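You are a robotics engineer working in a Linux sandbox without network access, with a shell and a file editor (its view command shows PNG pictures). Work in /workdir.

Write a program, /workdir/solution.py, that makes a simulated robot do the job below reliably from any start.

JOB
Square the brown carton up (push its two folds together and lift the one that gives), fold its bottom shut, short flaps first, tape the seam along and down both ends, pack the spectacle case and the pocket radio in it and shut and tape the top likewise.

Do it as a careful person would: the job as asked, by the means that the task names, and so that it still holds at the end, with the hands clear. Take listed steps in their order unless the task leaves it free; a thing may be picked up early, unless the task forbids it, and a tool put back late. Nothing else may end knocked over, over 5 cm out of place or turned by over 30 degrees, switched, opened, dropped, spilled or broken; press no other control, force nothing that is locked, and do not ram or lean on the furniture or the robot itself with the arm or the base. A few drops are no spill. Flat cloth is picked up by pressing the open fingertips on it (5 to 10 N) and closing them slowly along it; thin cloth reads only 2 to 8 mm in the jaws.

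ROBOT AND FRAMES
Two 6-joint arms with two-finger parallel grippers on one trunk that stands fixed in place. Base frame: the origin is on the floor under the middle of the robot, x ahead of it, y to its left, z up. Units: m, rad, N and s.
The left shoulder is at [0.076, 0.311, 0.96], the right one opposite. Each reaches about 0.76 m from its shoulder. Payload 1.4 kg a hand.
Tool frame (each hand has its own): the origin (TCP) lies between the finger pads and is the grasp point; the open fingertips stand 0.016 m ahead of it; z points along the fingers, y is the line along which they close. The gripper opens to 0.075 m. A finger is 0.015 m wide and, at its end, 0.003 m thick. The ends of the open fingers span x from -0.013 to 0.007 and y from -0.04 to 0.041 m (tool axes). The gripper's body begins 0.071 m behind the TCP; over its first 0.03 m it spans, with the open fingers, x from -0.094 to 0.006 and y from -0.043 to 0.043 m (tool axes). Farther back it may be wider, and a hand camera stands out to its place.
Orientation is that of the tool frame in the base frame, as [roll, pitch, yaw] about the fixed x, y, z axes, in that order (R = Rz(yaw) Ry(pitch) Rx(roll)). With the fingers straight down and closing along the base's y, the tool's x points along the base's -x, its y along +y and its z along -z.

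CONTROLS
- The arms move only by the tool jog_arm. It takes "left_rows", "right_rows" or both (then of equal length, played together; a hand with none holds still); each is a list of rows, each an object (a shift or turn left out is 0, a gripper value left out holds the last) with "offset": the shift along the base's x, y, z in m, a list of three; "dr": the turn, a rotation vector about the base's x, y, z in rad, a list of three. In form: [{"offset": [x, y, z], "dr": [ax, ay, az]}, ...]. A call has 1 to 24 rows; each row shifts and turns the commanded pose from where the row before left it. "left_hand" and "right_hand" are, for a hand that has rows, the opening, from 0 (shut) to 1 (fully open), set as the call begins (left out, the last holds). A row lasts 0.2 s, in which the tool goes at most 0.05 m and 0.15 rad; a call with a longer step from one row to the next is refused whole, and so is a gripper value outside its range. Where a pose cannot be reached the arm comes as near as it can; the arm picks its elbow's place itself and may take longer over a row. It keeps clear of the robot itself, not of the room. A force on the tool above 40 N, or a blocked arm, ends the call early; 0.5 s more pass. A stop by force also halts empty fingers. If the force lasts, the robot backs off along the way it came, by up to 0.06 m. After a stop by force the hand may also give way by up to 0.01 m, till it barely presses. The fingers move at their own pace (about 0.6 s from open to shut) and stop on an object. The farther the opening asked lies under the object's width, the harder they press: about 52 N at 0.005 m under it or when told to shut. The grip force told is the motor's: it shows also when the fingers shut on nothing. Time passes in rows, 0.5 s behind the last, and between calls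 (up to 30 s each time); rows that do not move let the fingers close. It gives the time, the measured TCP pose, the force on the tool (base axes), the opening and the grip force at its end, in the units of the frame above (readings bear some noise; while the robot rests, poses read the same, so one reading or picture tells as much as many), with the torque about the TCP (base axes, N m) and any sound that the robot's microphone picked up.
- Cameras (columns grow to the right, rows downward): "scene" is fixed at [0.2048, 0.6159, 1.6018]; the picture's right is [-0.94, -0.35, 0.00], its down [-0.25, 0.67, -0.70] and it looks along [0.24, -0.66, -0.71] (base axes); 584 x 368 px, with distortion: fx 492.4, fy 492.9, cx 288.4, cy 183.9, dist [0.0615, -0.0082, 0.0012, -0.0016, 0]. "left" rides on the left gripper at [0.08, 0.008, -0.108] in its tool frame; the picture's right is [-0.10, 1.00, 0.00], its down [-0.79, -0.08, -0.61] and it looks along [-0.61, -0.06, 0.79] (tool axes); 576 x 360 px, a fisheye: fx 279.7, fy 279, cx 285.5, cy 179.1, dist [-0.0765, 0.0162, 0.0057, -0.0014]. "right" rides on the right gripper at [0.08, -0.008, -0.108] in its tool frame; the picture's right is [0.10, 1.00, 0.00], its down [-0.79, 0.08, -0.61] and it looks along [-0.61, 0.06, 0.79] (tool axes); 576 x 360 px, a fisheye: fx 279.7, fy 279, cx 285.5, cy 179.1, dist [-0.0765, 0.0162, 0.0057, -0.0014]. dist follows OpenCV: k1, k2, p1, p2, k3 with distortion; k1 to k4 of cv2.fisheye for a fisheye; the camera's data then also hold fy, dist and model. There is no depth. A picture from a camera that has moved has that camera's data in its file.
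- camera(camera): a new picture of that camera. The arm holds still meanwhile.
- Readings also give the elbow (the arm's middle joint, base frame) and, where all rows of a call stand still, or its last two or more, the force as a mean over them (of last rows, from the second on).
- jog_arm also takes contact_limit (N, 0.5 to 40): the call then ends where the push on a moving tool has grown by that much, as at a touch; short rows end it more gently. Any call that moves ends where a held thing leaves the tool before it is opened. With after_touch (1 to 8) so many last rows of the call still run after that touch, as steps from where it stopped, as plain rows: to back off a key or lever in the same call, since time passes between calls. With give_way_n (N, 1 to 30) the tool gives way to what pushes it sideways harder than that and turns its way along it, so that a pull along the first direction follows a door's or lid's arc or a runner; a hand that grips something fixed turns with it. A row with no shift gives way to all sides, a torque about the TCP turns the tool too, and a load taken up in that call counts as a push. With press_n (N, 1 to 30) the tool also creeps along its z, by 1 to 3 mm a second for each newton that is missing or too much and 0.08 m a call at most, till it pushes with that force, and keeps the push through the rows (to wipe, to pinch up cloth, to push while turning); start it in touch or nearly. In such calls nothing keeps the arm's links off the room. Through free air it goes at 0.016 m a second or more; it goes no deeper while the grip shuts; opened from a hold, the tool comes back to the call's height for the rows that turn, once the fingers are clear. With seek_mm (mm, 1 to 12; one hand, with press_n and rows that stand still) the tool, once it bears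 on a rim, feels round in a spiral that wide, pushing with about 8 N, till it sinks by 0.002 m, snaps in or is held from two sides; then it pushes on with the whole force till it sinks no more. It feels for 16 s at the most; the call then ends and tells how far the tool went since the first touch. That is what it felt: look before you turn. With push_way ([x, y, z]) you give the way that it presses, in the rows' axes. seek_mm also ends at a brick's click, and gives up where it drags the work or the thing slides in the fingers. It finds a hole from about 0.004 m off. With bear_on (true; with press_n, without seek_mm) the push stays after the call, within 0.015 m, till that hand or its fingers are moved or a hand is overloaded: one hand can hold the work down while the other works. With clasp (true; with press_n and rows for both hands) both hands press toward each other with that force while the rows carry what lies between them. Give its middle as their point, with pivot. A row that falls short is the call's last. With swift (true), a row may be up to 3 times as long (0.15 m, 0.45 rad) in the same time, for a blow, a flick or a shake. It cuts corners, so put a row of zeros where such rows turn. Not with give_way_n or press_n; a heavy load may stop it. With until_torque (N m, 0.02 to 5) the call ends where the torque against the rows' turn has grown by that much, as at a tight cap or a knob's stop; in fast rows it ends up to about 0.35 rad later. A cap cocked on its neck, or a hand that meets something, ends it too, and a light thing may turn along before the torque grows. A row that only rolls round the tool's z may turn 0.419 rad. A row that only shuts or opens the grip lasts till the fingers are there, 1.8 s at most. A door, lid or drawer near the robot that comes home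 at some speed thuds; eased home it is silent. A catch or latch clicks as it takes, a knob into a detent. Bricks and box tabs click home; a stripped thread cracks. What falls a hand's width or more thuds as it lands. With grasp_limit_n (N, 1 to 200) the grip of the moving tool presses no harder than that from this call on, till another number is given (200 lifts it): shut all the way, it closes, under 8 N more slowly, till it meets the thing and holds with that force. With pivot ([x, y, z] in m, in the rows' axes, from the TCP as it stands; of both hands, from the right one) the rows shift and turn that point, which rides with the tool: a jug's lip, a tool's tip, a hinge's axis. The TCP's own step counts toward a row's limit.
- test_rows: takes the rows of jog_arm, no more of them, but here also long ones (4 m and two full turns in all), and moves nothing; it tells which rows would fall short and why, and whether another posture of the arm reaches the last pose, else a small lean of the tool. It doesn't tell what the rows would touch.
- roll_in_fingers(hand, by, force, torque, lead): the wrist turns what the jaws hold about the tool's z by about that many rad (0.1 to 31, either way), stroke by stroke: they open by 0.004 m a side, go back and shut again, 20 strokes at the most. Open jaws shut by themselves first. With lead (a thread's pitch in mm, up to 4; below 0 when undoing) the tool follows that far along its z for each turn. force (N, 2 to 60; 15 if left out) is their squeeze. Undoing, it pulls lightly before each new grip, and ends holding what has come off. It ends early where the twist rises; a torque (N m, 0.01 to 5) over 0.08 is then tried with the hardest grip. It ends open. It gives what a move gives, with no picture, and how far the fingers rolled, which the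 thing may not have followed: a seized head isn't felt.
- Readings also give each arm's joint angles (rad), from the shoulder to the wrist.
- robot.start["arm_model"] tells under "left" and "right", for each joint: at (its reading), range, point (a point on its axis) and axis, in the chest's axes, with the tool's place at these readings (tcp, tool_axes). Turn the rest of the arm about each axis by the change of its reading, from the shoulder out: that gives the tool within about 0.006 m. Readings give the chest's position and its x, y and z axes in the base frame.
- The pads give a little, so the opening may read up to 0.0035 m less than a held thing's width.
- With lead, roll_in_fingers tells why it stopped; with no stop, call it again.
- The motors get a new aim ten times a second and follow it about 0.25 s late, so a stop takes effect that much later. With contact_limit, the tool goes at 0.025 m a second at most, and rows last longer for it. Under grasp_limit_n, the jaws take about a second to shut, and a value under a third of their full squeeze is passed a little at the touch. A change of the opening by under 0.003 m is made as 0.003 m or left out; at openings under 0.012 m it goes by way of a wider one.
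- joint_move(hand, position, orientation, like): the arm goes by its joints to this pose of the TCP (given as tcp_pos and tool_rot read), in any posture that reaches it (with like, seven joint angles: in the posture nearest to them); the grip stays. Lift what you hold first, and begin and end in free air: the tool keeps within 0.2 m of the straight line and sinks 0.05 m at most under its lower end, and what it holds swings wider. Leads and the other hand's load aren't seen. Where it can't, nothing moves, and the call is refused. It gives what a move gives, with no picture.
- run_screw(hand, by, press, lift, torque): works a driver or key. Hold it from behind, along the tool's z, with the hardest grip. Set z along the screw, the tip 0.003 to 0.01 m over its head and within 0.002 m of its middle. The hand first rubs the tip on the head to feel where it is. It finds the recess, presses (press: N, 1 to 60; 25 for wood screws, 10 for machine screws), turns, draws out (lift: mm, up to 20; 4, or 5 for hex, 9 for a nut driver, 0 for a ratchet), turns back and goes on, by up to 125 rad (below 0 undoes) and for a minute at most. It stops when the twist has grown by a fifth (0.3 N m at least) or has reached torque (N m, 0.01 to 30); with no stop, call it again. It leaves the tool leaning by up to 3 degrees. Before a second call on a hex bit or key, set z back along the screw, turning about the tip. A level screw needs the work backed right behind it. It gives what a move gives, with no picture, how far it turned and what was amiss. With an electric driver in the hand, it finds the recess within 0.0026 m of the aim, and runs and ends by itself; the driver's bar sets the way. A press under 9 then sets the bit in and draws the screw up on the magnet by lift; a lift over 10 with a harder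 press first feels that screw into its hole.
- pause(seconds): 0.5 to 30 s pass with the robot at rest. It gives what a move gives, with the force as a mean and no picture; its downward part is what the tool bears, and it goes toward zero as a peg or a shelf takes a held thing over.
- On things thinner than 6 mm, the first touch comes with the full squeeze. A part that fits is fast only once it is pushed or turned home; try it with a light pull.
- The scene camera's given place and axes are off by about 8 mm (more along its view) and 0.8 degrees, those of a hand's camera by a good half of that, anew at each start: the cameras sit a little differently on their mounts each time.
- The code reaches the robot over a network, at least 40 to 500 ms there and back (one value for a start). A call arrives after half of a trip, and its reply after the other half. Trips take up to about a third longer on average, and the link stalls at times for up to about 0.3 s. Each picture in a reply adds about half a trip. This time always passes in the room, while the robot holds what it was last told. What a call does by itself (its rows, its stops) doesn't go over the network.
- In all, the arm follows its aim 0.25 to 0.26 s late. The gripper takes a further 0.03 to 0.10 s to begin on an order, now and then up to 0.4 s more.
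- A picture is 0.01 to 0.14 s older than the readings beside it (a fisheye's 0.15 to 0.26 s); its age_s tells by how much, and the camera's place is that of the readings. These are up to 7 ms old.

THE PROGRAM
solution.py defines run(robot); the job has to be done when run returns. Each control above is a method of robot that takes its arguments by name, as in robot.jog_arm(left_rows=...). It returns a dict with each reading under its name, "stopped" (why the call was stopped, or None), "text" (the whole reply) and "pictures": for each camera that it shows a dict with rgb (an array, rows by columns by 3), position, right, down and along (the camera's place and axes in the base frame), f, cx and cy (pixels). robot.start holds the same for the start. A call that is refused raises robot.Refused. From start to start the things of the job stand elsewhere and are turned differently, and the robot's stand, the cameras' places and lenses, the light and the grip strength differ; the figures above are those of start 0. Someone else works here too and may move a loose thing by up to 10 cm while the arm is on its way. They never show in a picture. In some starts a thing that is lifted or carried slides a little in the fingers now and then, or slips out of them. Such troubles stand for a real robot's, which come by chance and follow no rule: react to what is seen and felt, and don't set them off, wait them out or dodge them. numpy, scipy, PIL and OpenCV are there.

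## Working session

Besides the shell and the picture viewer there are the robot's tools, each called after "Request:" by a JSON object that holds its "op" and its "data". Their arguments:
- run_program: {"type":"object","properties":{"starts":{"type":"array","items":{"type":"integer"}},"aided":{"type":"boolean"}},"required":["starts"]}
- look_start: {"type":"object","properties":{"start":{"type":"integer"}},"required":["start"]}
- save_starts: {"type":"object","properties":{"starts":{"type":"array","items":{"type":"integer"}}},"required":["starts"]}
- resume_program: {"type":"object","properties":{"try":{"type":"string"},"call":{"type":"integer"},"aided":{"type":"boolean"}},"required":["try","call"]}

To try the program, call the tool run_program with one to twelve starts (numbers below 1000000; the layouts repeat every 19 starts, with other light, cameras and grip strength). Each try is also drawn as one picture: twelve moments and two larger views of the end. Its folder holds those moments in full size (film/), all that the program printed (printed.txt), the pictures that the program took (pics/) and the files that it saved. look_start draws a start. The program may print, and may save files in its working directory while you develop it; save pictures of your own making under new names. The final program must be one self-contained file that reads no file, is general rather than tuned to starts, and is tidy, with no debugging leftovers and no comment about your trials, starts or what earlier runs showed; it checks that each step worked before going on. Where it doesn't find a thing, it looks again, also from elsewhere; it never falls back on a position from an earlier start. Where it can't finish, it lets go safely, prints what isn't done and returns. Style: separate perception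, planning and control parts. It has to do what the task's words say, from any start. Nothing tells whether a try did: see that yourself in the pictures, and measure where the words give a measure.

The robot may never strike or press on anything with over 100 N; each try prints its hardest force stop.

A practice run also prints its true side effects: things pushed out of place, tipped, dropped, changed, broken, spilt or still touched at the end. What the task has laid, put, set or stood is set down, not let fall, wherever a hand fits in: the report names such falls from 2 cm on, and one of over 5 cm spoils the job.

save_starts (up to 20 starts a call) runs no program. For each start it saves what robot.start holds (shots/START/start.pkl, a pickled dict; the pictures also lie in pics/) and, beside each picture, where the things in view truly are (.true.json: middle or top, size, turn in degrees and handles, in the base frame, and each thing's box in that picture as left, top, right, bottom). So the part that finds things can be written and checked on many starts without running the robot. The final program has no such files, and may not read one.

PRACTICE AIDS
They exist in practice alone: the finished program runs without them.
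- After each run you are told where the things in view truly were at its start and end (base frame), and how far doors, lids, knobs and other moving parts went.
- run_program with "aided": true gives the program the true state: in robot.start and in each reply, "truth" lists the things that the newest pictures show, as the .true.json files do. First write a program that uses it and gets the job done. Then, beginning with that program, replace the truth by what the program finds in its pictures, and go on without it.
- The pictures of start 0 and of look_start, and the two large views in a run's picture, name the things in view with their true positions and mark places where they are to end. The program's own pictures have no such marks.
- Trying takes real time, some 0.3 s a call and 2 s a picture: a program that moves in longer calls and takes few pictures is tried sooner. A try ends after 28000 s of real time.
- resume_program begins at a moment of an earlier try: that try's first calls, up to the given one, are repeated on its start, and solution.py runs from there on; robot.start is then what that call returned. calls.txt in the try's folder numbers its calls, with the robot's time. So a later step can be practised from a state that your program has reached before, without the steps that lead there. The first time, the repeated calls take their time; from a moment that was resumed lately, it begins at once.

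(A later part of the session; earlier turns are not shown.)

```bash
cd /workdir/dev/src; head -c 29000 7_skills.py
```

```text
# ======================================================================================================================
# Skills
# ======================================================================================================================
class Worker:
    """What the robot can do at this table. Each skill looks before it touches and checks what came of it."""

    def __init__(self, robot):
        self.world, self.arms = World(), Arms(robot, Calibration())
        self.eyes = Eyes(self.arms, self.world)
        self.holding, self.taken, self.slipped, self.packing, self.tape_laid = {}, {}, set(), None, False

    # ---------------------------------------------------------------------------------------------- going and looking
    def go(self, aims, gap=None, boxes=None):
        """Takes the hands to their aims, first the one whose aim is freer of the other arm."""
        def freedom(hand):
            spheres = ARMS[hand].spheres(ARMS[hand].solve(*aims[hand].pose())[0], self.arms.shape(hand))
            return room(spheres, [], self.arms.spheres(OTHER[hand]))[spheres[:, 2] > TABLE + 0.06].min()

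        for hand in sorted(aims, key=freedom, reverse=True):
            self.arms.travel(hand, aims[hand], boxes or self.world.obstacles(), gap)

    def survey(self):
        unseen = [span((0.2, -0.9, 0.7), (1.2, 0.6, 0.81)), span((0.57, -0.9, 0.7), (1.2, 0.6, 1.01))]
        views = []
        for eyes, targets in ((((0.27, 0.15, 1.15), (0.27, -0.42, 1.15)), (0.03, -0.4)),
                              (((0.33, 0.0, 1.1), (0.35, -0.6, 1.1)), (0.12, -0.55)),
                              (((0.35, 0.33, 1.1), (0.3, -0.22, 1.12)), (0.22, -0.22))):
            for hand, eye, y in zip(HANDS, eyes, targets):
                aim = viewpoint(hand, np.array([0.5, y, TABLE]), np.array(eye), unseen, self.arms.spheres(OTHER[hand]))
                self.go({hand: aim}, OPEN, unseen)
            views += self.eyes.shoot() if views else self.eyes.first_views()
            if self.eyes.survey(views):
                return
        raise Trouble('not all things of the job were found')

    def lookout(self, hand, thing, offset, boxes=()):
        """An aim from which the hand's camera sees a thing; the offset is ahead, outward and up from it."""
        eye = thing.centre + np.multiply(offset, [1, -SIDES[hand], 1])
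        return viewpoint(hand, thing.centre, eye, [*self.world.obstacles(), *thing.hull(), *boxes],
                         self.arms.spheres(OTHER[hand]))

    def stand_by(self, hand, carton):
        """Takes an idle hand to where it sees the carton and leaves room round it and above it."""
        kept_free = Box(carton.place + TABLE * UP, yawed(carton.yaw), np.array([0.2, 0.18, 0.42]))
        self.go({hand: self.lookout(hand, carton, (-0.1, 0.4, 0.24), [kept_free])})

    def free_hands(self):
        return [hand for hand in HANDS if hand not in self.holding and not self.arms.load[hand]]

    def inspect(self, name):
        """Finds a thing anew, with the free hands' cameras taken to one good viewpoint after another.

        The carton is looked at from both sides, a smaller thing by the hand on its side, an item also in the carton.
        """
        thing, carton = self.world.things[name], self.world.carton
        nearer = 'left' if thing.y > -0.2 or carton.holds(thing) else 'right'
        hands = [hand for hand in self.free_hands() if name == Carton.name or hand == nearer]
        outlooks = [(thing, offset) for offset in ((-0.17, 0.2, 0.24), (-0.05, 0.24, 0.2), (-0.2, 0.13, 0.32))]
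        if isinstance(thing, Item) and carton.shut:
            inward = [(carton, (-0.03, 0.03, 0.27)), (carton, (-0.01, 0.0, 0.32))]
            outlooks = inward + outlooks if carton.holds(thing) else outlooks + inward
        for target, offset in outlooks:
            for hand in hands:
                self.go({hand: self.lookout(hand, target, offset)})
            if self.eyes.locate(name, self.eyes.shoot()):
                return self.world.things[name]
        raise Trouble(f'the {name} is not to be seen as it should be')

    def check(self, name):
        """Finds a thing anew, from where the cameras are if that will do. Gives it."""
        return self.world.things[name] if self.eyes.locate(name, self.eyes.shoot()) else self.inspect(name)

    def approach(self, name, plan, gap):
        """Takes the hands to the first aims of a plan for a thing, anew if the thing proves to be elsewhere.

        The plan gives those aims and the rest of itself; this gives that rest.
        """
        confirmed = None
        for _ in range(5):
            thing = self.world.things[name]
            aims, rest = plan(thing)
            self.go(aims, gap)
            if self.holding or self.eyes.locate(name, self.eyes.shoot(), wary=True) or thing is confirmed:
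                if thing.apart(self.world.things[name]) < 0.02:
                    return rest
            else:
                confirmed = self.inspect(name)
                for hand in set(self.free_hands()) - set(aims):
                    self.stand_by(hand, self.world.carton)
        raise Trouble(f'the {name} does not stay where it is')

    def recover(self):
        """Frees the hands after something has gone wrong. A thing that is still in the fingers stays there."""
        arms, world = self.arms, self.world
        self.holding.clear()
        arms.wait(1)
        for hand in HANDS:
            grasp = arms.load[hand]
            if grasp and not arms.grips(hand, grasp.kind):
                held, arms.load[hand] = arms.held(hand), None
                thing = grasp.kind(*held.centre[:2], bearing(held.axes[:, 0]))
                world.put(thing, *thing.fallen())
                self.slipped.add(thing.name)
            arms.aim[hand], arms.bias[hand] = Aim(*arms.pose(hand), at=ZERO), np.zeros(6)
        arms.send({hand: [arms.aim[hand]] for hand in HANDS}, 0.01)
        boxes = [box for thing in world.things.values() for box in thing.parts()]
        for hand in HANDS:
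            if not arms.load[hand] and arms.gap(hand) > 0.001:
                arms.grip(hand, min(arms.gap(hand) + 0.015, OPEN), grasp_limit_n=200)
            if room(arms.spheres(hand), world.obstacles()).min() < 0.025:
                shift = way_out(hand, *arms.pose(hand), arms.shape(hand), boxes, arms.spheres(OTHER[hand]))
                arms.send({hand: [arms.aim[hand].moved(shift)]}, 0.012)

    # ---------------------------------------------------------------------------------------------------- squaring up
    def drag(self, target):
        """Slides the flat carton to a place under two fingertips. Pressing arms flex, so they aim a little short."""
        def spot(hand, carton):
            return carton.place + {'left': -0.145, 'right': 0.12}[hand] * carton.along + (TABLE + 3 * CARD) * UP

        def plan(carton):
            boxes = self.world.surroundings()
            axes = {hand: attitude(hand, [spot(hand, carton) + 0.05 * UP, spot(hand, carton), spot(hand, target)],
                                   [0, 0, 1], [boxes] * 3, tilt=30)[0] for hand in HANDS}
            return {hand: Aim(spot(hand, carton) + 0.05 * UP, axes[hand](0)) for hand in HANDS}, axes

        def aims_at(share, up=0.0, force=6.0):
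            there = carton.toward(target.at(target.place - 0.007 * heading(-15), target.yaw + 2), share)
            points = {hand: spot(hand, there) + landed[hand] + up * UP for hand in HANDS}
            return {hand: Aim(points[hand], axes[hand](share), -force * UP).bearable(hand, 0.055) for hand in HANDS}

        axes = self.approach(Carton.name, plan, 0.0)
        carton, landed = self.world.carton, dict.fromkeys(HANDS, ZERO)
        self.arms.reach(aims_at(0, 0.015, 0), within=0.005)
        landed = {hand: error * [1, 1, 0] for hand, error in self.arms.track(aims_at, [0, 0], 0.012, UP).items()}
        note('drag', 0, *landed.values())
        shares = [*np.linspace(0, 1, 2 + int(carton.apart(target) / 0.02)), 1]
        for first, last in pairwise(shares):
            self.arms.track(aims_at, thirds(first, last), feel=UP)
            note('drag', last, *map(self.arms.point, HANDS))
        self.arms.sweep(lambda up: aims_at(1, up, 0), [0, 0.05])
        self.world.put(carton.toward(target, 1))

    def prise(self, push, attitude):
        """Pushes the flat carton's folds together till the right one lifts, and lets it sink back as far as it will."""
        def plan(carton):
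            squaring = Squaring(carton, attitude)
            return {'left': squaring.backing(0, 0, 0.04), 'right': squaring.prising(0, 0.032, 0.04)}, None

        def beside(off, force=0.0):
            return {'left': squaring.backing(0, force=0.5 * force * along - 6 * UP),
                    'right': squaring.prising(0, off, 0, -force * along - 3 * UP)}

        def pushing(corner):
            force = np.interp(corner, [12, 25, 45], [push, 11, 6])
            way = unit(squaring.left_fold + 0.08 * along - squaring.right_fold(corner))
            return {'left': squaring.backing(corner, force=0.9 * force * along - 6 * UP),
                    'right': squaring.prising(corner, force=force * way)}

        def easing(corner):
            return {'left': squaring.backing(30, force=2 * along - 3 * UP),
                    'right': squaring.prising(corner, 0.004 + 0.02 * (45 - corner) / 30)}

        self.approach(Carton.name, plan, 0.0)
        squaring, along = Squaring(self.world.carton, attitude), self.world.carton.along
        self.world.put(squaring.raised(11), squaring.raised(2), squaring.raised(30))
        self.arms.reach({hand: aim.moved(0.012 * UP) for hand, aim in beside(0.032).items()})
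        self.arms.sweep(beside, [0.032], 0.006)
        self.arms.sweep(lambda force: beside(0, force), [6], 0.0045)
        self.arms.sweep(pushing, [2], 0.01)
        self.arms.sweep(pushing, np.linspace(2, 14, 8))
        self.arms.sweep(pushing, np.linspace(16, 45, 14))
        self.arms.sweep(easing, np.linspace(42, 14, 8))
        self.arms.send({'left': [squaring.backing(20, 0.004, 0.006), squaring.backing(20, 0.015, 0.04)],
                        'right': [squaring.prising(14, 0.035), squaring.prising(14, 0.035, 0.04)]})

    def erect(self):
        """Raises the walls past square and holds them there, so that they spring back to square."""
        def plan(carton):
            squaring = Squaring(carton)
            return {'left': squaring.backing(carton.corner, 0, 0.04),
                    'right': squaring.ramping(carton.corner, 0.042, 0.01)}, None

        def raising(corner):
            push = np.interp(corner, [12, 45, 90, 110, 125], [8, 4, 3, 1, 0])
            down = np.interp(corner, [12, 30, 70, 90, 125], [0, 1, 3, 4, 5])
            stand = np.interp(corner, [45, 90], [6, 3])
            return {'left': squaring.backing(corner, force=0.8 * push * along - stand * UP),
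                    'right': squaring.ramping(corner, force=-push * along - down * UP)}

        self.approach(Carton.name, plan, 0.0)
        corner, along, squaring = self.world.carton.corner, self.world.carton.along, Squaring(self.world.carton)
        self.world.put(*map(squaring.raised, (106, 80, 55, 30, 11)))
        self.arms.reach({'left': squaring.backing(corner, 0, 0.012), 'right': squaring.ramping(corner, 0.032)})
        self.arms.send({'left': [squaring.backing(corner, force=-6 * UP)], 'right': [squaring.ramping(corner, 0.005)]},
                       step=0.006)
        self.arms.sweep(raising, [corner], 0.0045)
        self.arms.sweep(raising, np.linspace(corner, 106, 2 + int((106 - corner) / 4)))
        self.arms.send({'left': [squaring.backing(90, 0.008, 0.005), squaring.backing(90, 0.025, 0.035)]})
        self.go({'left': self.lookout('left', squaring.raised(135), (-0.15, 0.26, 0.24))},
                boxes=self.world.surroundings() + self.world.carton.parts())
        self.arms.send({'right': [raising(corner)['right'] for corner in np.linspace(108, 140, 11)]})
        self.arms.wait(4)
        self.arms.send({'right': [squaring.ramping(corner, force=-UP) for corner in np.linspace(135, 110, 6)]
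                        + [squaring.ramping(110 - back, 0.0007 * back, 0.0007 * back) for back in range(4, 41, 5)]})
        self.world.put(*map(squaring.raised, (88, 60, 30, 11)))

    def feel_pinch(self, what):
        if not 0.001 < self.arms.gap('left') < 2 * CARD:
            raise Trouble(f'the {what} is not between the fingers')

    def upend(self, target):
        """Stands the lying carton up at a place, with its near mouth on top."""
        def plan(carton):
            upending = Upending(carton, target).choose_pinch(self.world.surroundings())
            return {'left': upending.astride(Upending.BACK)}, upending.pinch

        self.stand_by('right', min(self.world.carton, target, key=lambda carton: carton.y))
        arms, pinch = self.arms, self.approach(Carton.name, plan, Upending.GAP)
        upending = Upending(self.world.carton, target, pinch)
        arms.reach({'left': upending.astride(0.048)}, within=0.004)
        arms.send({'left': [upending.astride(0), upending.aim(0).moved(0.008 * UP, 0.4 * UP)]}, 0.012)
        arms.grip('left', 0.0, 7, grasp_limit_n=30)
        note('upend', 0, arms.gap('left'))
        self.feel_pinch('flap')
        self.world.put(target, upending.carton, replace(target, lying=True))
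        for first in np.arange(0.04, 1, 0.12):
            errors = arms.track(lambda share: {'left': upending.aim(share, force=0.7 * (share < 0.95) * UP)},
                                np.linspace(first, first + 0.12, 5)[1:])
            note('upend', first + 0.12, arms.gap('left'), errors)
        self.feel_pinch('flap')
        if norm(errors['left']) < 0.012:
            self.world.put(target)
        arms.grip('left', 0.03, grasp_limit_n=200)
        arms.send({'left': [upending.aim(1, back) for back in (0.01, 0.06)]})

    # ------------------------------------------------------------------------------ moving the carton between two tips
    def clasp(self, way, outcome, stops, force, spin, apart=END):
        """Takes the carton between two fingertips on opposite walls, each `apart` from its middle, and moves them.

        For a carton and a share of the move, `way` gives the point between the tips, their yaw and the carton's boxes.
        For a carton, `outcome` gives what it should be after the move. The hands turn by the rotation vector `spin`.
        """
        def spot(hand, carton, share, half):
            middle, yaw, _ = way(carton, share)
            return middle + SIDES[hand] * half * heading(yaw)

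        def plan(carton):
            shares, offs = (0, 0, 0.25, 0.5, 0.75, 1, 1), (0.035, 0.005, 0.005, 0.005, 0.005, 0.005, 0.035)
            scenes = [way(carton, share)[2] + self.world.surroundings() for share in shares]
            points = {hand: [spot(hand, carton, share, apart + off) for share, off in zip(shares, offs)]
                      for hand in HANDS}
            along = np.array([heading(way(carton, share)[1]) for share in shares])
            axes = {hand: attitude(hand, points[hand], shares, scenes, ways=-side * along, spin=spin)[0]
                    for hand, side in SIDES.items()}
            return {hand: Aim(points[hand][0], axes[hand](0)) for hand in HANDS}, axes

        def aims_at(share, off=0.0):
            along, push = heading(way(carton, share)[1]), 0.0 if off else force
            return {hand: Aim(spot(hand, carton, share, half + off), axes[hand](share), -side * push * along,
                              tip_toward(axes[hand](share), -side * along)).bearable(hand, 0.088)
                    for hand, side in SIDES.items()}

        axes = self.approach(Carton.name, plan, 0.0)
        carton, half, reached = self.world.carton, apart, 0
        self.world.put(outcome(carton), carton)
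        self.arms.reach(aims_at(0, 0.02), within=0.01)
        self.arms.reach(aims_at(0, 0.007), within=0.004)
        for share in [0, 0, *stops]:
            errors = self.arms.sweep(aims_at, thirds(reached, share))
            along, reached = heading(way(carton, share)[1]), share
            wider = (errors['right'] - errors['left']) @ along / 2
            half += wider
            note('clasp', share, half, errors['left'], errors['right'])
            if abs(half - apart) > 0.012:
                raise Trouble('the carton is not between the fingertips')
            for hand, side in SIDES.items():
                self.arms.learn(hand, side * wider * along)
        self.arms.sweep(lambda off: aims_at(1, off), [1e-4, 0.015, 0.035])

    def shift(self, target):
        """Slides the squared carton toward another place: by its end walls, unless its long walls face the hands.

        An open carton is taken low, where the push neither topples nor shears it.
        """
        def way(carton, share):
            there = carton.toward(target, share)
            return there.centre - below * UP, there.yaw - 90 * lengthwise, there.hull()

        start = self.world.carton
        lengthwise, below = start.yaw > -24, 0.0 if start.shut else 0.052 if start.lying else 0.015
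        if lengthwise:
            target = target.at(target.place, max(target.yaw, -45))
        stops = np.linspace(0, 1, 2 + int(start.apart(target) / 0.025))
        self.clasp(way, lambda carton: carton.toward(target, 1), [*stops[1:], 1], 7.0 if start.shut else 5.0,
                   np.radians(target.yaw - start.yaw) * UP, SIDE if lengthwise else END)

    def tip_over(self):
        """Turns the standing carton away from the robot till it lies on a long wall.

        The hands turn with it, and keep its lower edge just off the table even if it trails them.
        """
        def way(carton, share):
            tilt = 90 * share
            axes = carton.axes @ about(0, -np.radians(tilt))
            rise = max(SIDE * sin(t) + carton.depth * cos(t) for t in (tilt, tilt * share ** 0.6))
            rise += np.interp(share, [0, 0.06, 0.6, 1], [0, 0.018, 0.01, 0])
            middle = carton.place + 0.04 * share * carton.across + (TABLE + rise) * UP
            return middle - 0.025 * axes[:, 1], carton.yaw, [Box(middle, axes, np.array([END, SIDE, carton.depth]))]

        def outcome(carton):
            return Carton(*(carton.place + 0.04 * carton.across)[:2], carton.yaw, shut=True)

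        self.clasp(way, outcome, [0.06, *np.linspace(0, 1, 9)[1:], 1], 12.0, -np.pi / 2 * self.world.carton.along)

    # -------------------------------------------------------------------------------------------------------- folding
    def fold(self, *choices):
        """Of several choices of strokes for the hands, makes the easiest; the fingertips stay on the flaps."""
        def plan(carton):
            others = {OTHER[hand]: self.arms.spheres(hand) for hand in self.holding}
            strokes, axes = easiest_strokes(carton, choices, self.world.surroundings(), others)
            aims = {hand: Aim(stroke.touch(carton, 0, 0.025)[0], axes[hand](0)) for hand, stroke in strokes.items()}
            return aims, (strokes, axes)

        def aim(hand, bend, off=0.0):
            point, normal = strokes[hand].touch(carton, bend, off)
            turn = axes[hand](bend / full_bend(carton, {hand: strokes[hand]}))
            return Aim(point, turn, strokes[hand].force(carton, bend) * (off == 0), tip_toward(turn, -normal))

        strokes, axes = self.approach(Carton.name, plan, 0.0)
        carton = self.world.carton
        full = full_bend(carton, strokes)
        self.arms.reach({hand: aim(hand, 0, 0.012) for hand in strokes}, within=0.004)
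        bends = [0, *np.linspace(0, full, 2 + int(full / 11)), full + 2]
        for first, last in pairwise(bends):
            errors = self.arms.sweep(lambda bend: {hand: aim(hand, bend) for hand in strokes}, thirds(first, last))
            for hand, stroke in strokes.items():
                self.arms.learn(hand, errors[hand] * UP * stroke.holds(carton, last))
                reached = min(last, full_bend(carton, {hand: stroke}))
                back = [aim(hand, bend, 0.001).moved(0.012 * UP) for bend in np.linspace(reached, reached / 3, 10)]
                rise = (carton.centre[2] + 0.142 - back[-1].point[2]) * UP - 0.025 * back[-1].axes[:, 2] * [1, 1, 0]
                self.holding[hand] = back + [back[-1].moved(rise)]
            lag = max(errors[hand] @ stroke.touch(carton, last)[1] for hand, stroke in strokes.items())
            note('fold', last, lag * 1000, *errors.values(), *(self.arms.reading[hand + '_force'] for hand in strokes))
            if lag > 0.015:
                raise Trouble('a flap does not fold')
        self.world.put(carton.folded({stroke.wall: stroke.angle for stroke in strokes.values()}))

    def crease(self, wall):
        """Bends a long flap in so far that it stays over the short flaps' edges."""
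        def plan(carton):
            creasing = Creasing(carton, wall).choose_slant(self.world.surroundings(), self.arms.spheres('right'))
            return {'left': creasing.aim(carton.flaps[wall], 0.06)}, creasing.slant

        arms, slant = self.arms, self.approach(Carton.name, plan, Creasing.GAP)
        creasing, start = Creasing(self.world.carton, wall, slant), self.world.carton.flaps[wall]
        arms.reach({'left': creasing.aim(start, 0.045)}, within=0.004)
        arms.reach({'left': creasing.aim(start)}, 0.012, 0.004)
        arms.grip('left', 0.0, 7, grasp_limit_n=40)
        note('crease', 0, arms.gap('left'))
        self.feel_pinch('flap')
        for first, last in pairwise([*np.linspace(start, Creasing.DEEPEST, 7), Creasing.DEEPEST]):
            arms.track(lambda angle: {'left': creasing.aim(angle, force=-3 * cos(angle) * UP)}, thirds(first, last))
            note('crease', last, arms.gap('left'), arms.point('left', ZERO) - creasing.aim(last).point, arms.reading['left_force'])
        arms.wait(4)
        note('peek', 'creased')
        arms.sweep(lambda angle: {'left': creasing.aim(angle)}, np.linspace(Creasing.DEEPEST, Creasing.RESTING, 6))
        arms.grip('left', 0.02, grasp_limit_n=200)
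        arms.send({'left': [creasing.aim(Creasing.RESTING, back) for back in (0.01, 0.06)]})
        self.world.put(self.world.carton.folded({wall: Creasing.RESTING}))

    def let_go(self, *hands):
        """Takes the hands off what they hold, back the way they came."""
        self.arms.send({hand: self.holding.pop(hand) for hand in hands})

    # ------------------------------------------------------------------------------------------- taking and laying down
    def pick_up(self, hand, grasp, thing, skewed):
        """Grips a thing from close before it, in a grasp or a skewed form of it, and lifts it a little.

        If the fingers prove to have caught the tray's rim as well, they grip higher.
        """
        for higher in (0.0, 0.006, 0.011):
            if higher:
                self.arms.grip(hand, grasp.opening)
            self.arms.reach({hand: skewed.on(thing, higher)}, 0.012, 0.004)
            self.arms.grip(hand, 0.0, 8, grasp_limit_n=thing.SQUEEZE)
            note('gap', self.arms.gap(hand))
            if not (isinstance(thing, Item) and 0.002 < self.arms.gap(hand) - thing.width < 2 * Tray.width):
                break
        if not self.arms.grips(hand, thing):
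            raise Trouble(f'the {thing.name} is not in the fingers as it should be')
        self.arms.load[hand], self.taken[hand] = replace(grasp, point=grasp.point + higher * UP), thing
        self.slipped.discard(thing.name)
        del self.world.things[thing.name]
        self.arms.track(lambda up: {hand: skewed.on(thing, higher + up)}, [0, 0.015, 0.03], 0.01)

    def take(self, hand, grasp, rise):
        """Goes to a thing, grips it and lifts it. Gives the thing as it lay."""
        def plan(thing):
            skewed = grasp.skewed(hand, thing, self.world.obstacles(thing.name))[0]
            return {hand: skewed.before(thing)}, skewed

        skewed, thing = self.approach(grasp.kind.name, plan, grasp.opening), self.world.things[grasp.kind.name]
        self.arms.reach({hand: skewed.before(thing, 0.05)})
        self.pick_up(hand, grasp, thing, skewed)
        self.arms.send({hand: [skewed.on(thing, rise)]})
        return thing

    def lay(self, hand, thing, grasp):
        """Lowers the thing in the hand on to its place from a little above that, and opens the fingers."""
        self.arms.reach({hand: grasp.on(thing, 0.015)}, 0.012, 0.004)
        self.arms.send({hand: [grasp.on(thing), grasp.on(thing, 0, -thing.WEIGHT * UP)]}, 0.005)
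        self.arms.load[hand] = None
        self.arms.send({hand: [grasp.on(thing, -0.002)]}, 0.005)
        self.arms.grip(hand, thing.width + (0.03 if isinstance(thing, Gun) else 0.01))
        self.world.put(thing)
        self.arms.send({hand: [grasp.on(thing, 0.01), grasp.on(thing, 0.08)]}, 0.015)

    def lay_back(self, hand):
        """Lays the thing in the hand down where it was taken."""
        thing = self.taken[hand]
        grasp = self.arms.load[hand].skewed(hand, thing, self.world.obstacles())[0]
        self.go({hand: grasp.on(thing, 0.08)})
        self.lay(hand, thing, grasp)

    def move_gun(self, plan, *places):
        """Carries the tape gun low over the table, in a grasp that also suits these places, to where a plan has it."""
        if self.arms.load['right']:
            self.lay_back('right')
        carrying = carrying_for([self.check(Gun.name), *places], self.world)
        gun = self.take('right', carrying, 0.03)
        target, start = plan(gun, carrying), self.arms.aim['right']
        skew = turn_between(carrying.on(gun).axes, start.axes)

        def aims_at(share):
            tcp, axes = carrying.on(gun.toward(target, share), 0.03).pose()
            return {'right': Aim(tcp, turned(skew * (1 - share)) @ axes, at=ZERO)}

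        self.arms.track(aims_at, np.linspace(0, 1, 9))
        self.lay('right', target, carrying)
        if self.check(Gun.name).apart(target) > 0.03:
            raise Trouble('the tape gun does not lie where it should')

    def slide_tray(self, target):
        """Pinches the tray's rim and slides the tray to a place, with what is in it."""
        def plan(tray):
            pinch = pinch_for([tray, target], self.world)[0]
            return {'left': pinch.on(tray, 0.09)}, pinch

        arms, pinch = self.arms, self.approach(Tray.name, plan, RIM_PINCHES[0].opening)
        tray = self.world.things[Tray.name]
        arms.reach({'left': pinch.on(tray, 0.025)})
        arms.send({'left': [pinch.on(tray, 0.004), pinch.on(tray, 0, -3 * UP)]}, 0.006)
        arms.grip('left', 0.0, 7, grasp_limit_n=200)
        note('rim', arms.gap('left'), arms.point('left', pinch.on(tray).at) - tray.centre)
        self.feel_pinch('rim')
        for item in self.world.items:
            self.world.put(tray.carries(item, target), item)
        self.world.put(target, tray)
        for first, last in pairwise([*np.linspace(0, 1, 2 + int(tray.apart(target) / 0.025)), 1]):
            arms.track(lambda share: {'left': pinch.on(tray.toward(target, share))}, thirds(first, last), feel=UP)
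            note('slide', last, arms.point('left', arms.aim['left'].at) - arms.aim['left'].point, arms.gap('left'), arms.reading['left_force'])
        arms.grip('left', 0.02)
        arms.send({'left': [pinch.on(target, 0.01), pinch.on(target, 0.09)]}, 0.015)

    def stand_in_carton(self):
        """Stands the item in the left hand in its place in the carton."""
        packing, grasp = self.packing, self.arms.load['left']
        self.approach(Carton.name, lambda carton: ({'left': grasp.on(packing.way(carton)[0], 0.05)}, None), None)
        over, within, there = packing.way(self.world.carton)
        for aim in (grasp.on(over), grasp.on(within), grasp.on(there, 0.055)):
            self.arms.reach({'left': aim}, within=0.004)
        self.set_down(over, within, there)

    def set_down(self, over, within, there):
        """Lays the item in the left hand down in the carton, and takes the hand out along a packing's way."""
        grasp = self.arms.load['left']
        self.lay('left', there, grasp)
        self.world.put(replace(there, lean=0.0), *there.fallen())
        self.arms.send({'left': [grasp.on(within), grasp.on(over)]})

    def stand_anew(self, item):
        """Takes an item that has fallen into the carton up again, and stands it there."""
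        carton, boxes = self.world.carton, self.world.surroundings(item.name)
        self.slipped.discard(item.name)
        self.packing = packing = max(PACKINGS[type(item)], key=lambda packing: packing.ease(packing.way(carton), boxes))
        grasp, (over, within, there) = packing.grasp, packing.way(carton)
        lying = packing.retaking(item, carton)
        self.stand_by('right', carton)
        self.go({'left': grasp.on(over)}, item.width + 0.016)
        for aim in (grasp.on(over), grasp.on(within), grasp
```

```bash
cd /workdir/dev/src; tail -c +29001 7_skills.py; wc *.py
```

```text
.on(lying, 0.055)):
            self.arms.reach({'left': aim}, within=0.004)
        self.pick_up('left', grasp, lying, grasp)
        self.set_down(over, within, there)

    def draw_to_berth(self, item):
        """Draws an item that lies in the carton to its berth under a fingertip."""
        hand, aim = drawing_for(item, self.world.carton, self.world.surroundings(item.name))
        self.stand_by(OTHER[hand], self.world.carton)
        self.go({hand: aim(0).moved(0.14 * UP)}, 0.0)
        for up in (0.14, 0.07, 0.012):
            self.arms.reach({hand: aim(0).moved(up * UP)}, within=0.005)
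        for share in (0, 0.25, 0.5, 0.75, 1, 1):
            self.arms.track(lambda _: {hand: aim(share).moved(ZERO, -4 * UP)}, range(2), 0.008, UP)
        self.arms.send({hand: [aim(1).moved(up * UP) for up in (0, 0.02, 0.14)]})
        self.world.put(item, *item.fallen())

    # --------------------------------------------------------------------------------------------------------- taping
    def sight_gun(self):
        """Holds the tape gun beyond the carton's right end and looks how it sits in the fingers."""
        carton = self.world.carton
        self.go({'right': Seam(carton, self.arms.load['right']).rolling(0.19, 0.05, 80)})
        for back, aside, up in ((0.08, 0.0, 0.2), (0.05, -0.08, 0.16), (0.12, 0.05, 0.25)):
            eye = carton.top - back * carton.along + aside * carton.across + up * UP
            target = carton.top + 0.17 * carton.along + 0.1 * UP
            self.go({'left': viewpoint('left', target, eye, self.world.obstacles(), self.arms.spheres('right'))}, OPEN)
            if self.eyes.locate_load('right', self.eyes.shoot(('left', 'scene'))):
                return
        raise Trouble('the tape gun is not to be seen in the fingers')

    def press_shut(self):
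        """Presses both long flaps down with the left hand's open fingers, and keeps them there."""
        self.approach(Carton.name, lambda carton: ({'left': Seam(carton).pressing(0.075)}, None), 0.05)
        arms, carton, seam = self.arms, self.world.carton, Seam(self.world.carton)
        arms.reach({'left': seam.pressing(0.055)})
        for up, force in ((0.04, 1), (0.025, 5), (0.007, 8)):
            arms.send({'left': [seam.pressing(up, -force * UP)] * 2}, 0.01)
        error = arms.send({'left': [seam.pressing(0.003, 1.5 * seam.along - 11 * UP).bearable('left', 0.095)]})['left']
        note('pressing', error @ seam.carton.axes)
        away = seam.pressing(0.03).moved(-0.04 * seam.along)
        self.holding['left'] = [seam.pressing(0, -4 * UP), seam.pressing(0.02), away]
        self.world.put(carton.folded(dict.fromkeys(range(4), 90)), carton)
        if abs(error[2]) > 0.012:
            raise Trouble('the long flaps do not shut')

    def stick_tape(self, roller):
        """Sticks the tape low on the right end wall and draws it up, so that it is heard to come off the roll."""
        along, wall, low = roller.seam.along, Seam.WALL, Seam.LOW
        roller.roll((0.18, 0.03, 80), (0.17, -0.02, 80), step=0.02)
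        for push in (4.5, 5.5, 6.5):
            roller.roll_each([(place, low, 80) for place in (0.155, 0.145, 0.135)], step=0.02)
            sounds = roller.roll_each([(wall, low, 80, -force) for force in (2, 3.5, push)], feel=along, step=0.007)
            sounds += roller.roll_each([(wall, up, 80, -push, 1) for up in (-0.035, -0.022)], feel=along)
            if 'rip' in sounds.rpartition('snap')[2]:
                return
            roller.roll((wall, -0.022, 80), (0.155, -0.022, 80))
        raise Trouble('the tape does not stick')

    def start_tape(self, roller):
        """Takes the roller over the carton's right edge, higher if it hangs on that."""
        wall, over, felt, bias, sounds = Seam.WALL, Seam.OVER, roller.felt, self.arms.bias['right'], ''
        stations = [(wall, -0.015, 80, -4.5, 1), (wall, -0.006, 80, -2, 1), (wall, 0.005, 80, -1, 1),
                    (0.119, over + 0.001, 80, -1, 1), (0.11, over, 80, -1, 0), (0.104, over, 80, -1, -2),
                    (0.1, over, 80, -1, -4)]
        for attempt in range(3):
            roller.felt, self.arms.bias['right'] = felt + 0.008 * attempt * UP, bias
            sounds += roller.roll(*stations[2 * bool(attempt):], feel=UP)
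            if roller.error @ roller.seam.along < 0.008:
                return sounds + roller.roll_each([(place, over, 79, -1, -6) for place in (0.085, 0.07)], feel=UP)
        raise Trouble('the roller does not get over the first edge')

    def run_tape(self, roller):
        """Draws the tape along the seam; the left hand makes way and holds the carton down from the side."""
        seam, over = roller.seam, Seam.OVER
        steadying = Seam(self.world.carton, seam.grasp).steadying(self.world.surroundings())
        self.let_go('left')
        self.go({'left': steadying.moved(seam.aside)}, 0.0)
        dips = ((0.06, 70), (0.045, 61), (0.03, 52), (0.005, 45), (-0.02, 40), (-0.045, 37), (-0.07, 35))
        sounds = roller.roll_each([(place, over, dip, -1, -7) for place, dip in dips], feel=UP)
        self.arms.reach({'left': steadying.moved(0.02 * UP)}, within=0.01)
        self.arms.sweep(lambda force: {'left': steadying.moved(ZERO, -force * UP).bearable('left', 0.095)}, (2, 10),
                        step=0.01)
        self.holding['left'] = [steadying, steadying.moved(0.02 * UP), steadying.moved(seam.aside + 0.02 * UP)]
        sounds += roller.roll((-0.088, over, 33, -1, -5), feel=UP)
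        return sounds + roller.roll((-0.105, over, 31, -1, -5), (-0.11, over, 30, -1, -2), feel=UP, heed=0)

    def end_tape(self, roller):
        """Takes the roller over the carton's left edge, further if it hangs on that, and down the end wall."""
        along, sounds = roller.seam.along, ''
        for _ in range(3):
            sounds += roller.roll((-0.122, 0.011, 30, -1, -1), (-0.132, 0.003, 29, -1, -1), (-0.131, -0.014, 28, 0, -1),
                                  feel=UP, heed=0)
            if roller.error[2] < 0.012:
                pushes = ((-0.016, 3), (-0.018, 4.5), (-0.025, 4.5), (-0.035, 4.5))
                return sounds + roller.roll_each([(-Seam.WALL, up, 28, push, -1) for up, push in pushes], feel=along)
            roller.felt = roller.felt - 0.008 * along
        raise Trouble('the roller does not get over the second edge')

    def cut_tape(self, roller):
        """Tilts the tape gun on the left end wall till its blade cuts the tape, and takes it just off the wall."""
        wall, low = Seam.WALL, Seam.LOW
        tilting = [(low, 28, 4.5)] + [(low, dip, 3.5) for dip in (36, 44, 52, 58)]
        for up, dip, push in [*tilting, (low + 0.012, 60, 2), (-0.02, 62, 1)]:
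            if 'snap' in roller.roll((-wall, up, dip, push, -1), feel=roller.seam.along):
                roller.roll((-wall, up, dip), (-wall - 0.012, up, dip))
                return
        if 'snap' not in roller.roll((-wall, up, dip), (-0.15, -0.04, 60), (-0.16, 0.02, 60)):
            raise Trouble('the tape is not cut')

    def tape(self):
        """Draws tape from the gun in the right hand up the carton's right end, along its seam and down its left end."""
        self.sight_gun()
        self.press_shut()
        roller = Roller(self.arms, Seam(self.world.carton, self.arms.load['right']))
        self.stick_tape(roller)
        sounds = self.start_tape(roller) + self.run_tape(roller) + self.end_tape(roller)
        self.cut_tape(roller)
        self.tape_laid = 'snap' not in sounds
        self.let_go('left')
        roller.roll((-0.15, -0.02, 50), (-0.15, 0.05, 50))
        if not self.tape_laid:
            raise Trouble('the tape has parted on the way')

    def is_taped(self):
        """Looks whether the flaps stay shut and tape covers the whole seam."""
        for offset in ((-0.17, 0.2, 0.24), (-0.08, 0.14, 0.3)):
            for hand in HANDS:
                self.go({hand: self.lookout(hand, self.world.carton, offset)})
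            views = self.eyes.shoot()
            if self.eyes.locate(Carton.name, views):
                seen, taped = taped_spots([self.eyes.calibration.correct(view) for view in views], self.world.carton)
                note('taped', ''.join('T' if t else 'x' if s else '.' for s, t in zip(seen, taped)))
                if min(self.world.carton.flaps[NEAR:]) > 75 and taped.sum() >= max(seen.sum() - 1, 8):
                    return True
        return False


   146    598   4694 1_geometry.py
   105    784   5629 2_robot.py
   349   1794  14344 3_things.py
   338   2356  19251 4_perception.py
   755   5018  39504 5_planning.py
   264   1582  14601 6_control.py
   626   3815  37438 7_skills.py
   236    875  10287 8_job.py
  2819  16822 145748 total
```

```bash
cd /workdir; grep -l "left the tool" runs/*/printed.txt | while read f; do echo $f $(grep -m1 -B0 "left the tool" $f | sed 's/.*\(#[0-9]* [a-z ]*\) *#[0-9]* STOP.*/\1/' | cut -c1-60); done; echo; grep -l "carton is packed and taped" runs/*/printed.txt | sed 's/runs\///; s/\/printed.txt//' | tr '\n' ' '
```

```text
runs/013_start12/printed.txt STOP stopped in row 4 (right hand): the held thing left the
runs/019_start11/printed.txt STOP stopped in row 7 (right hand): the held thing left the
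runs/077_start3/printed.txt #437 packing the
runs/082_start24/printed.txt #447 packing the
runs/103_start41/printed.txt #419 packing the

071_start15 075_start14 078_start2 078_start9 080_start16 082_start19 082_start23 082_start24 082_start25 085_start27 085_start30 085_start31 085_start32 087_start33 087_start36 087_start37 095_start20 095_start21 095_start22 095_start28 095_start35 095_start64 096_start38 096_start42 096_start43 096_start53 096_start67 096_start83 100_start44 100_start49 100_start50 100_start51 100_start52 100_start55 103_start39 103_start40 103_start41 103_start47 103_start54 103_start75 
```

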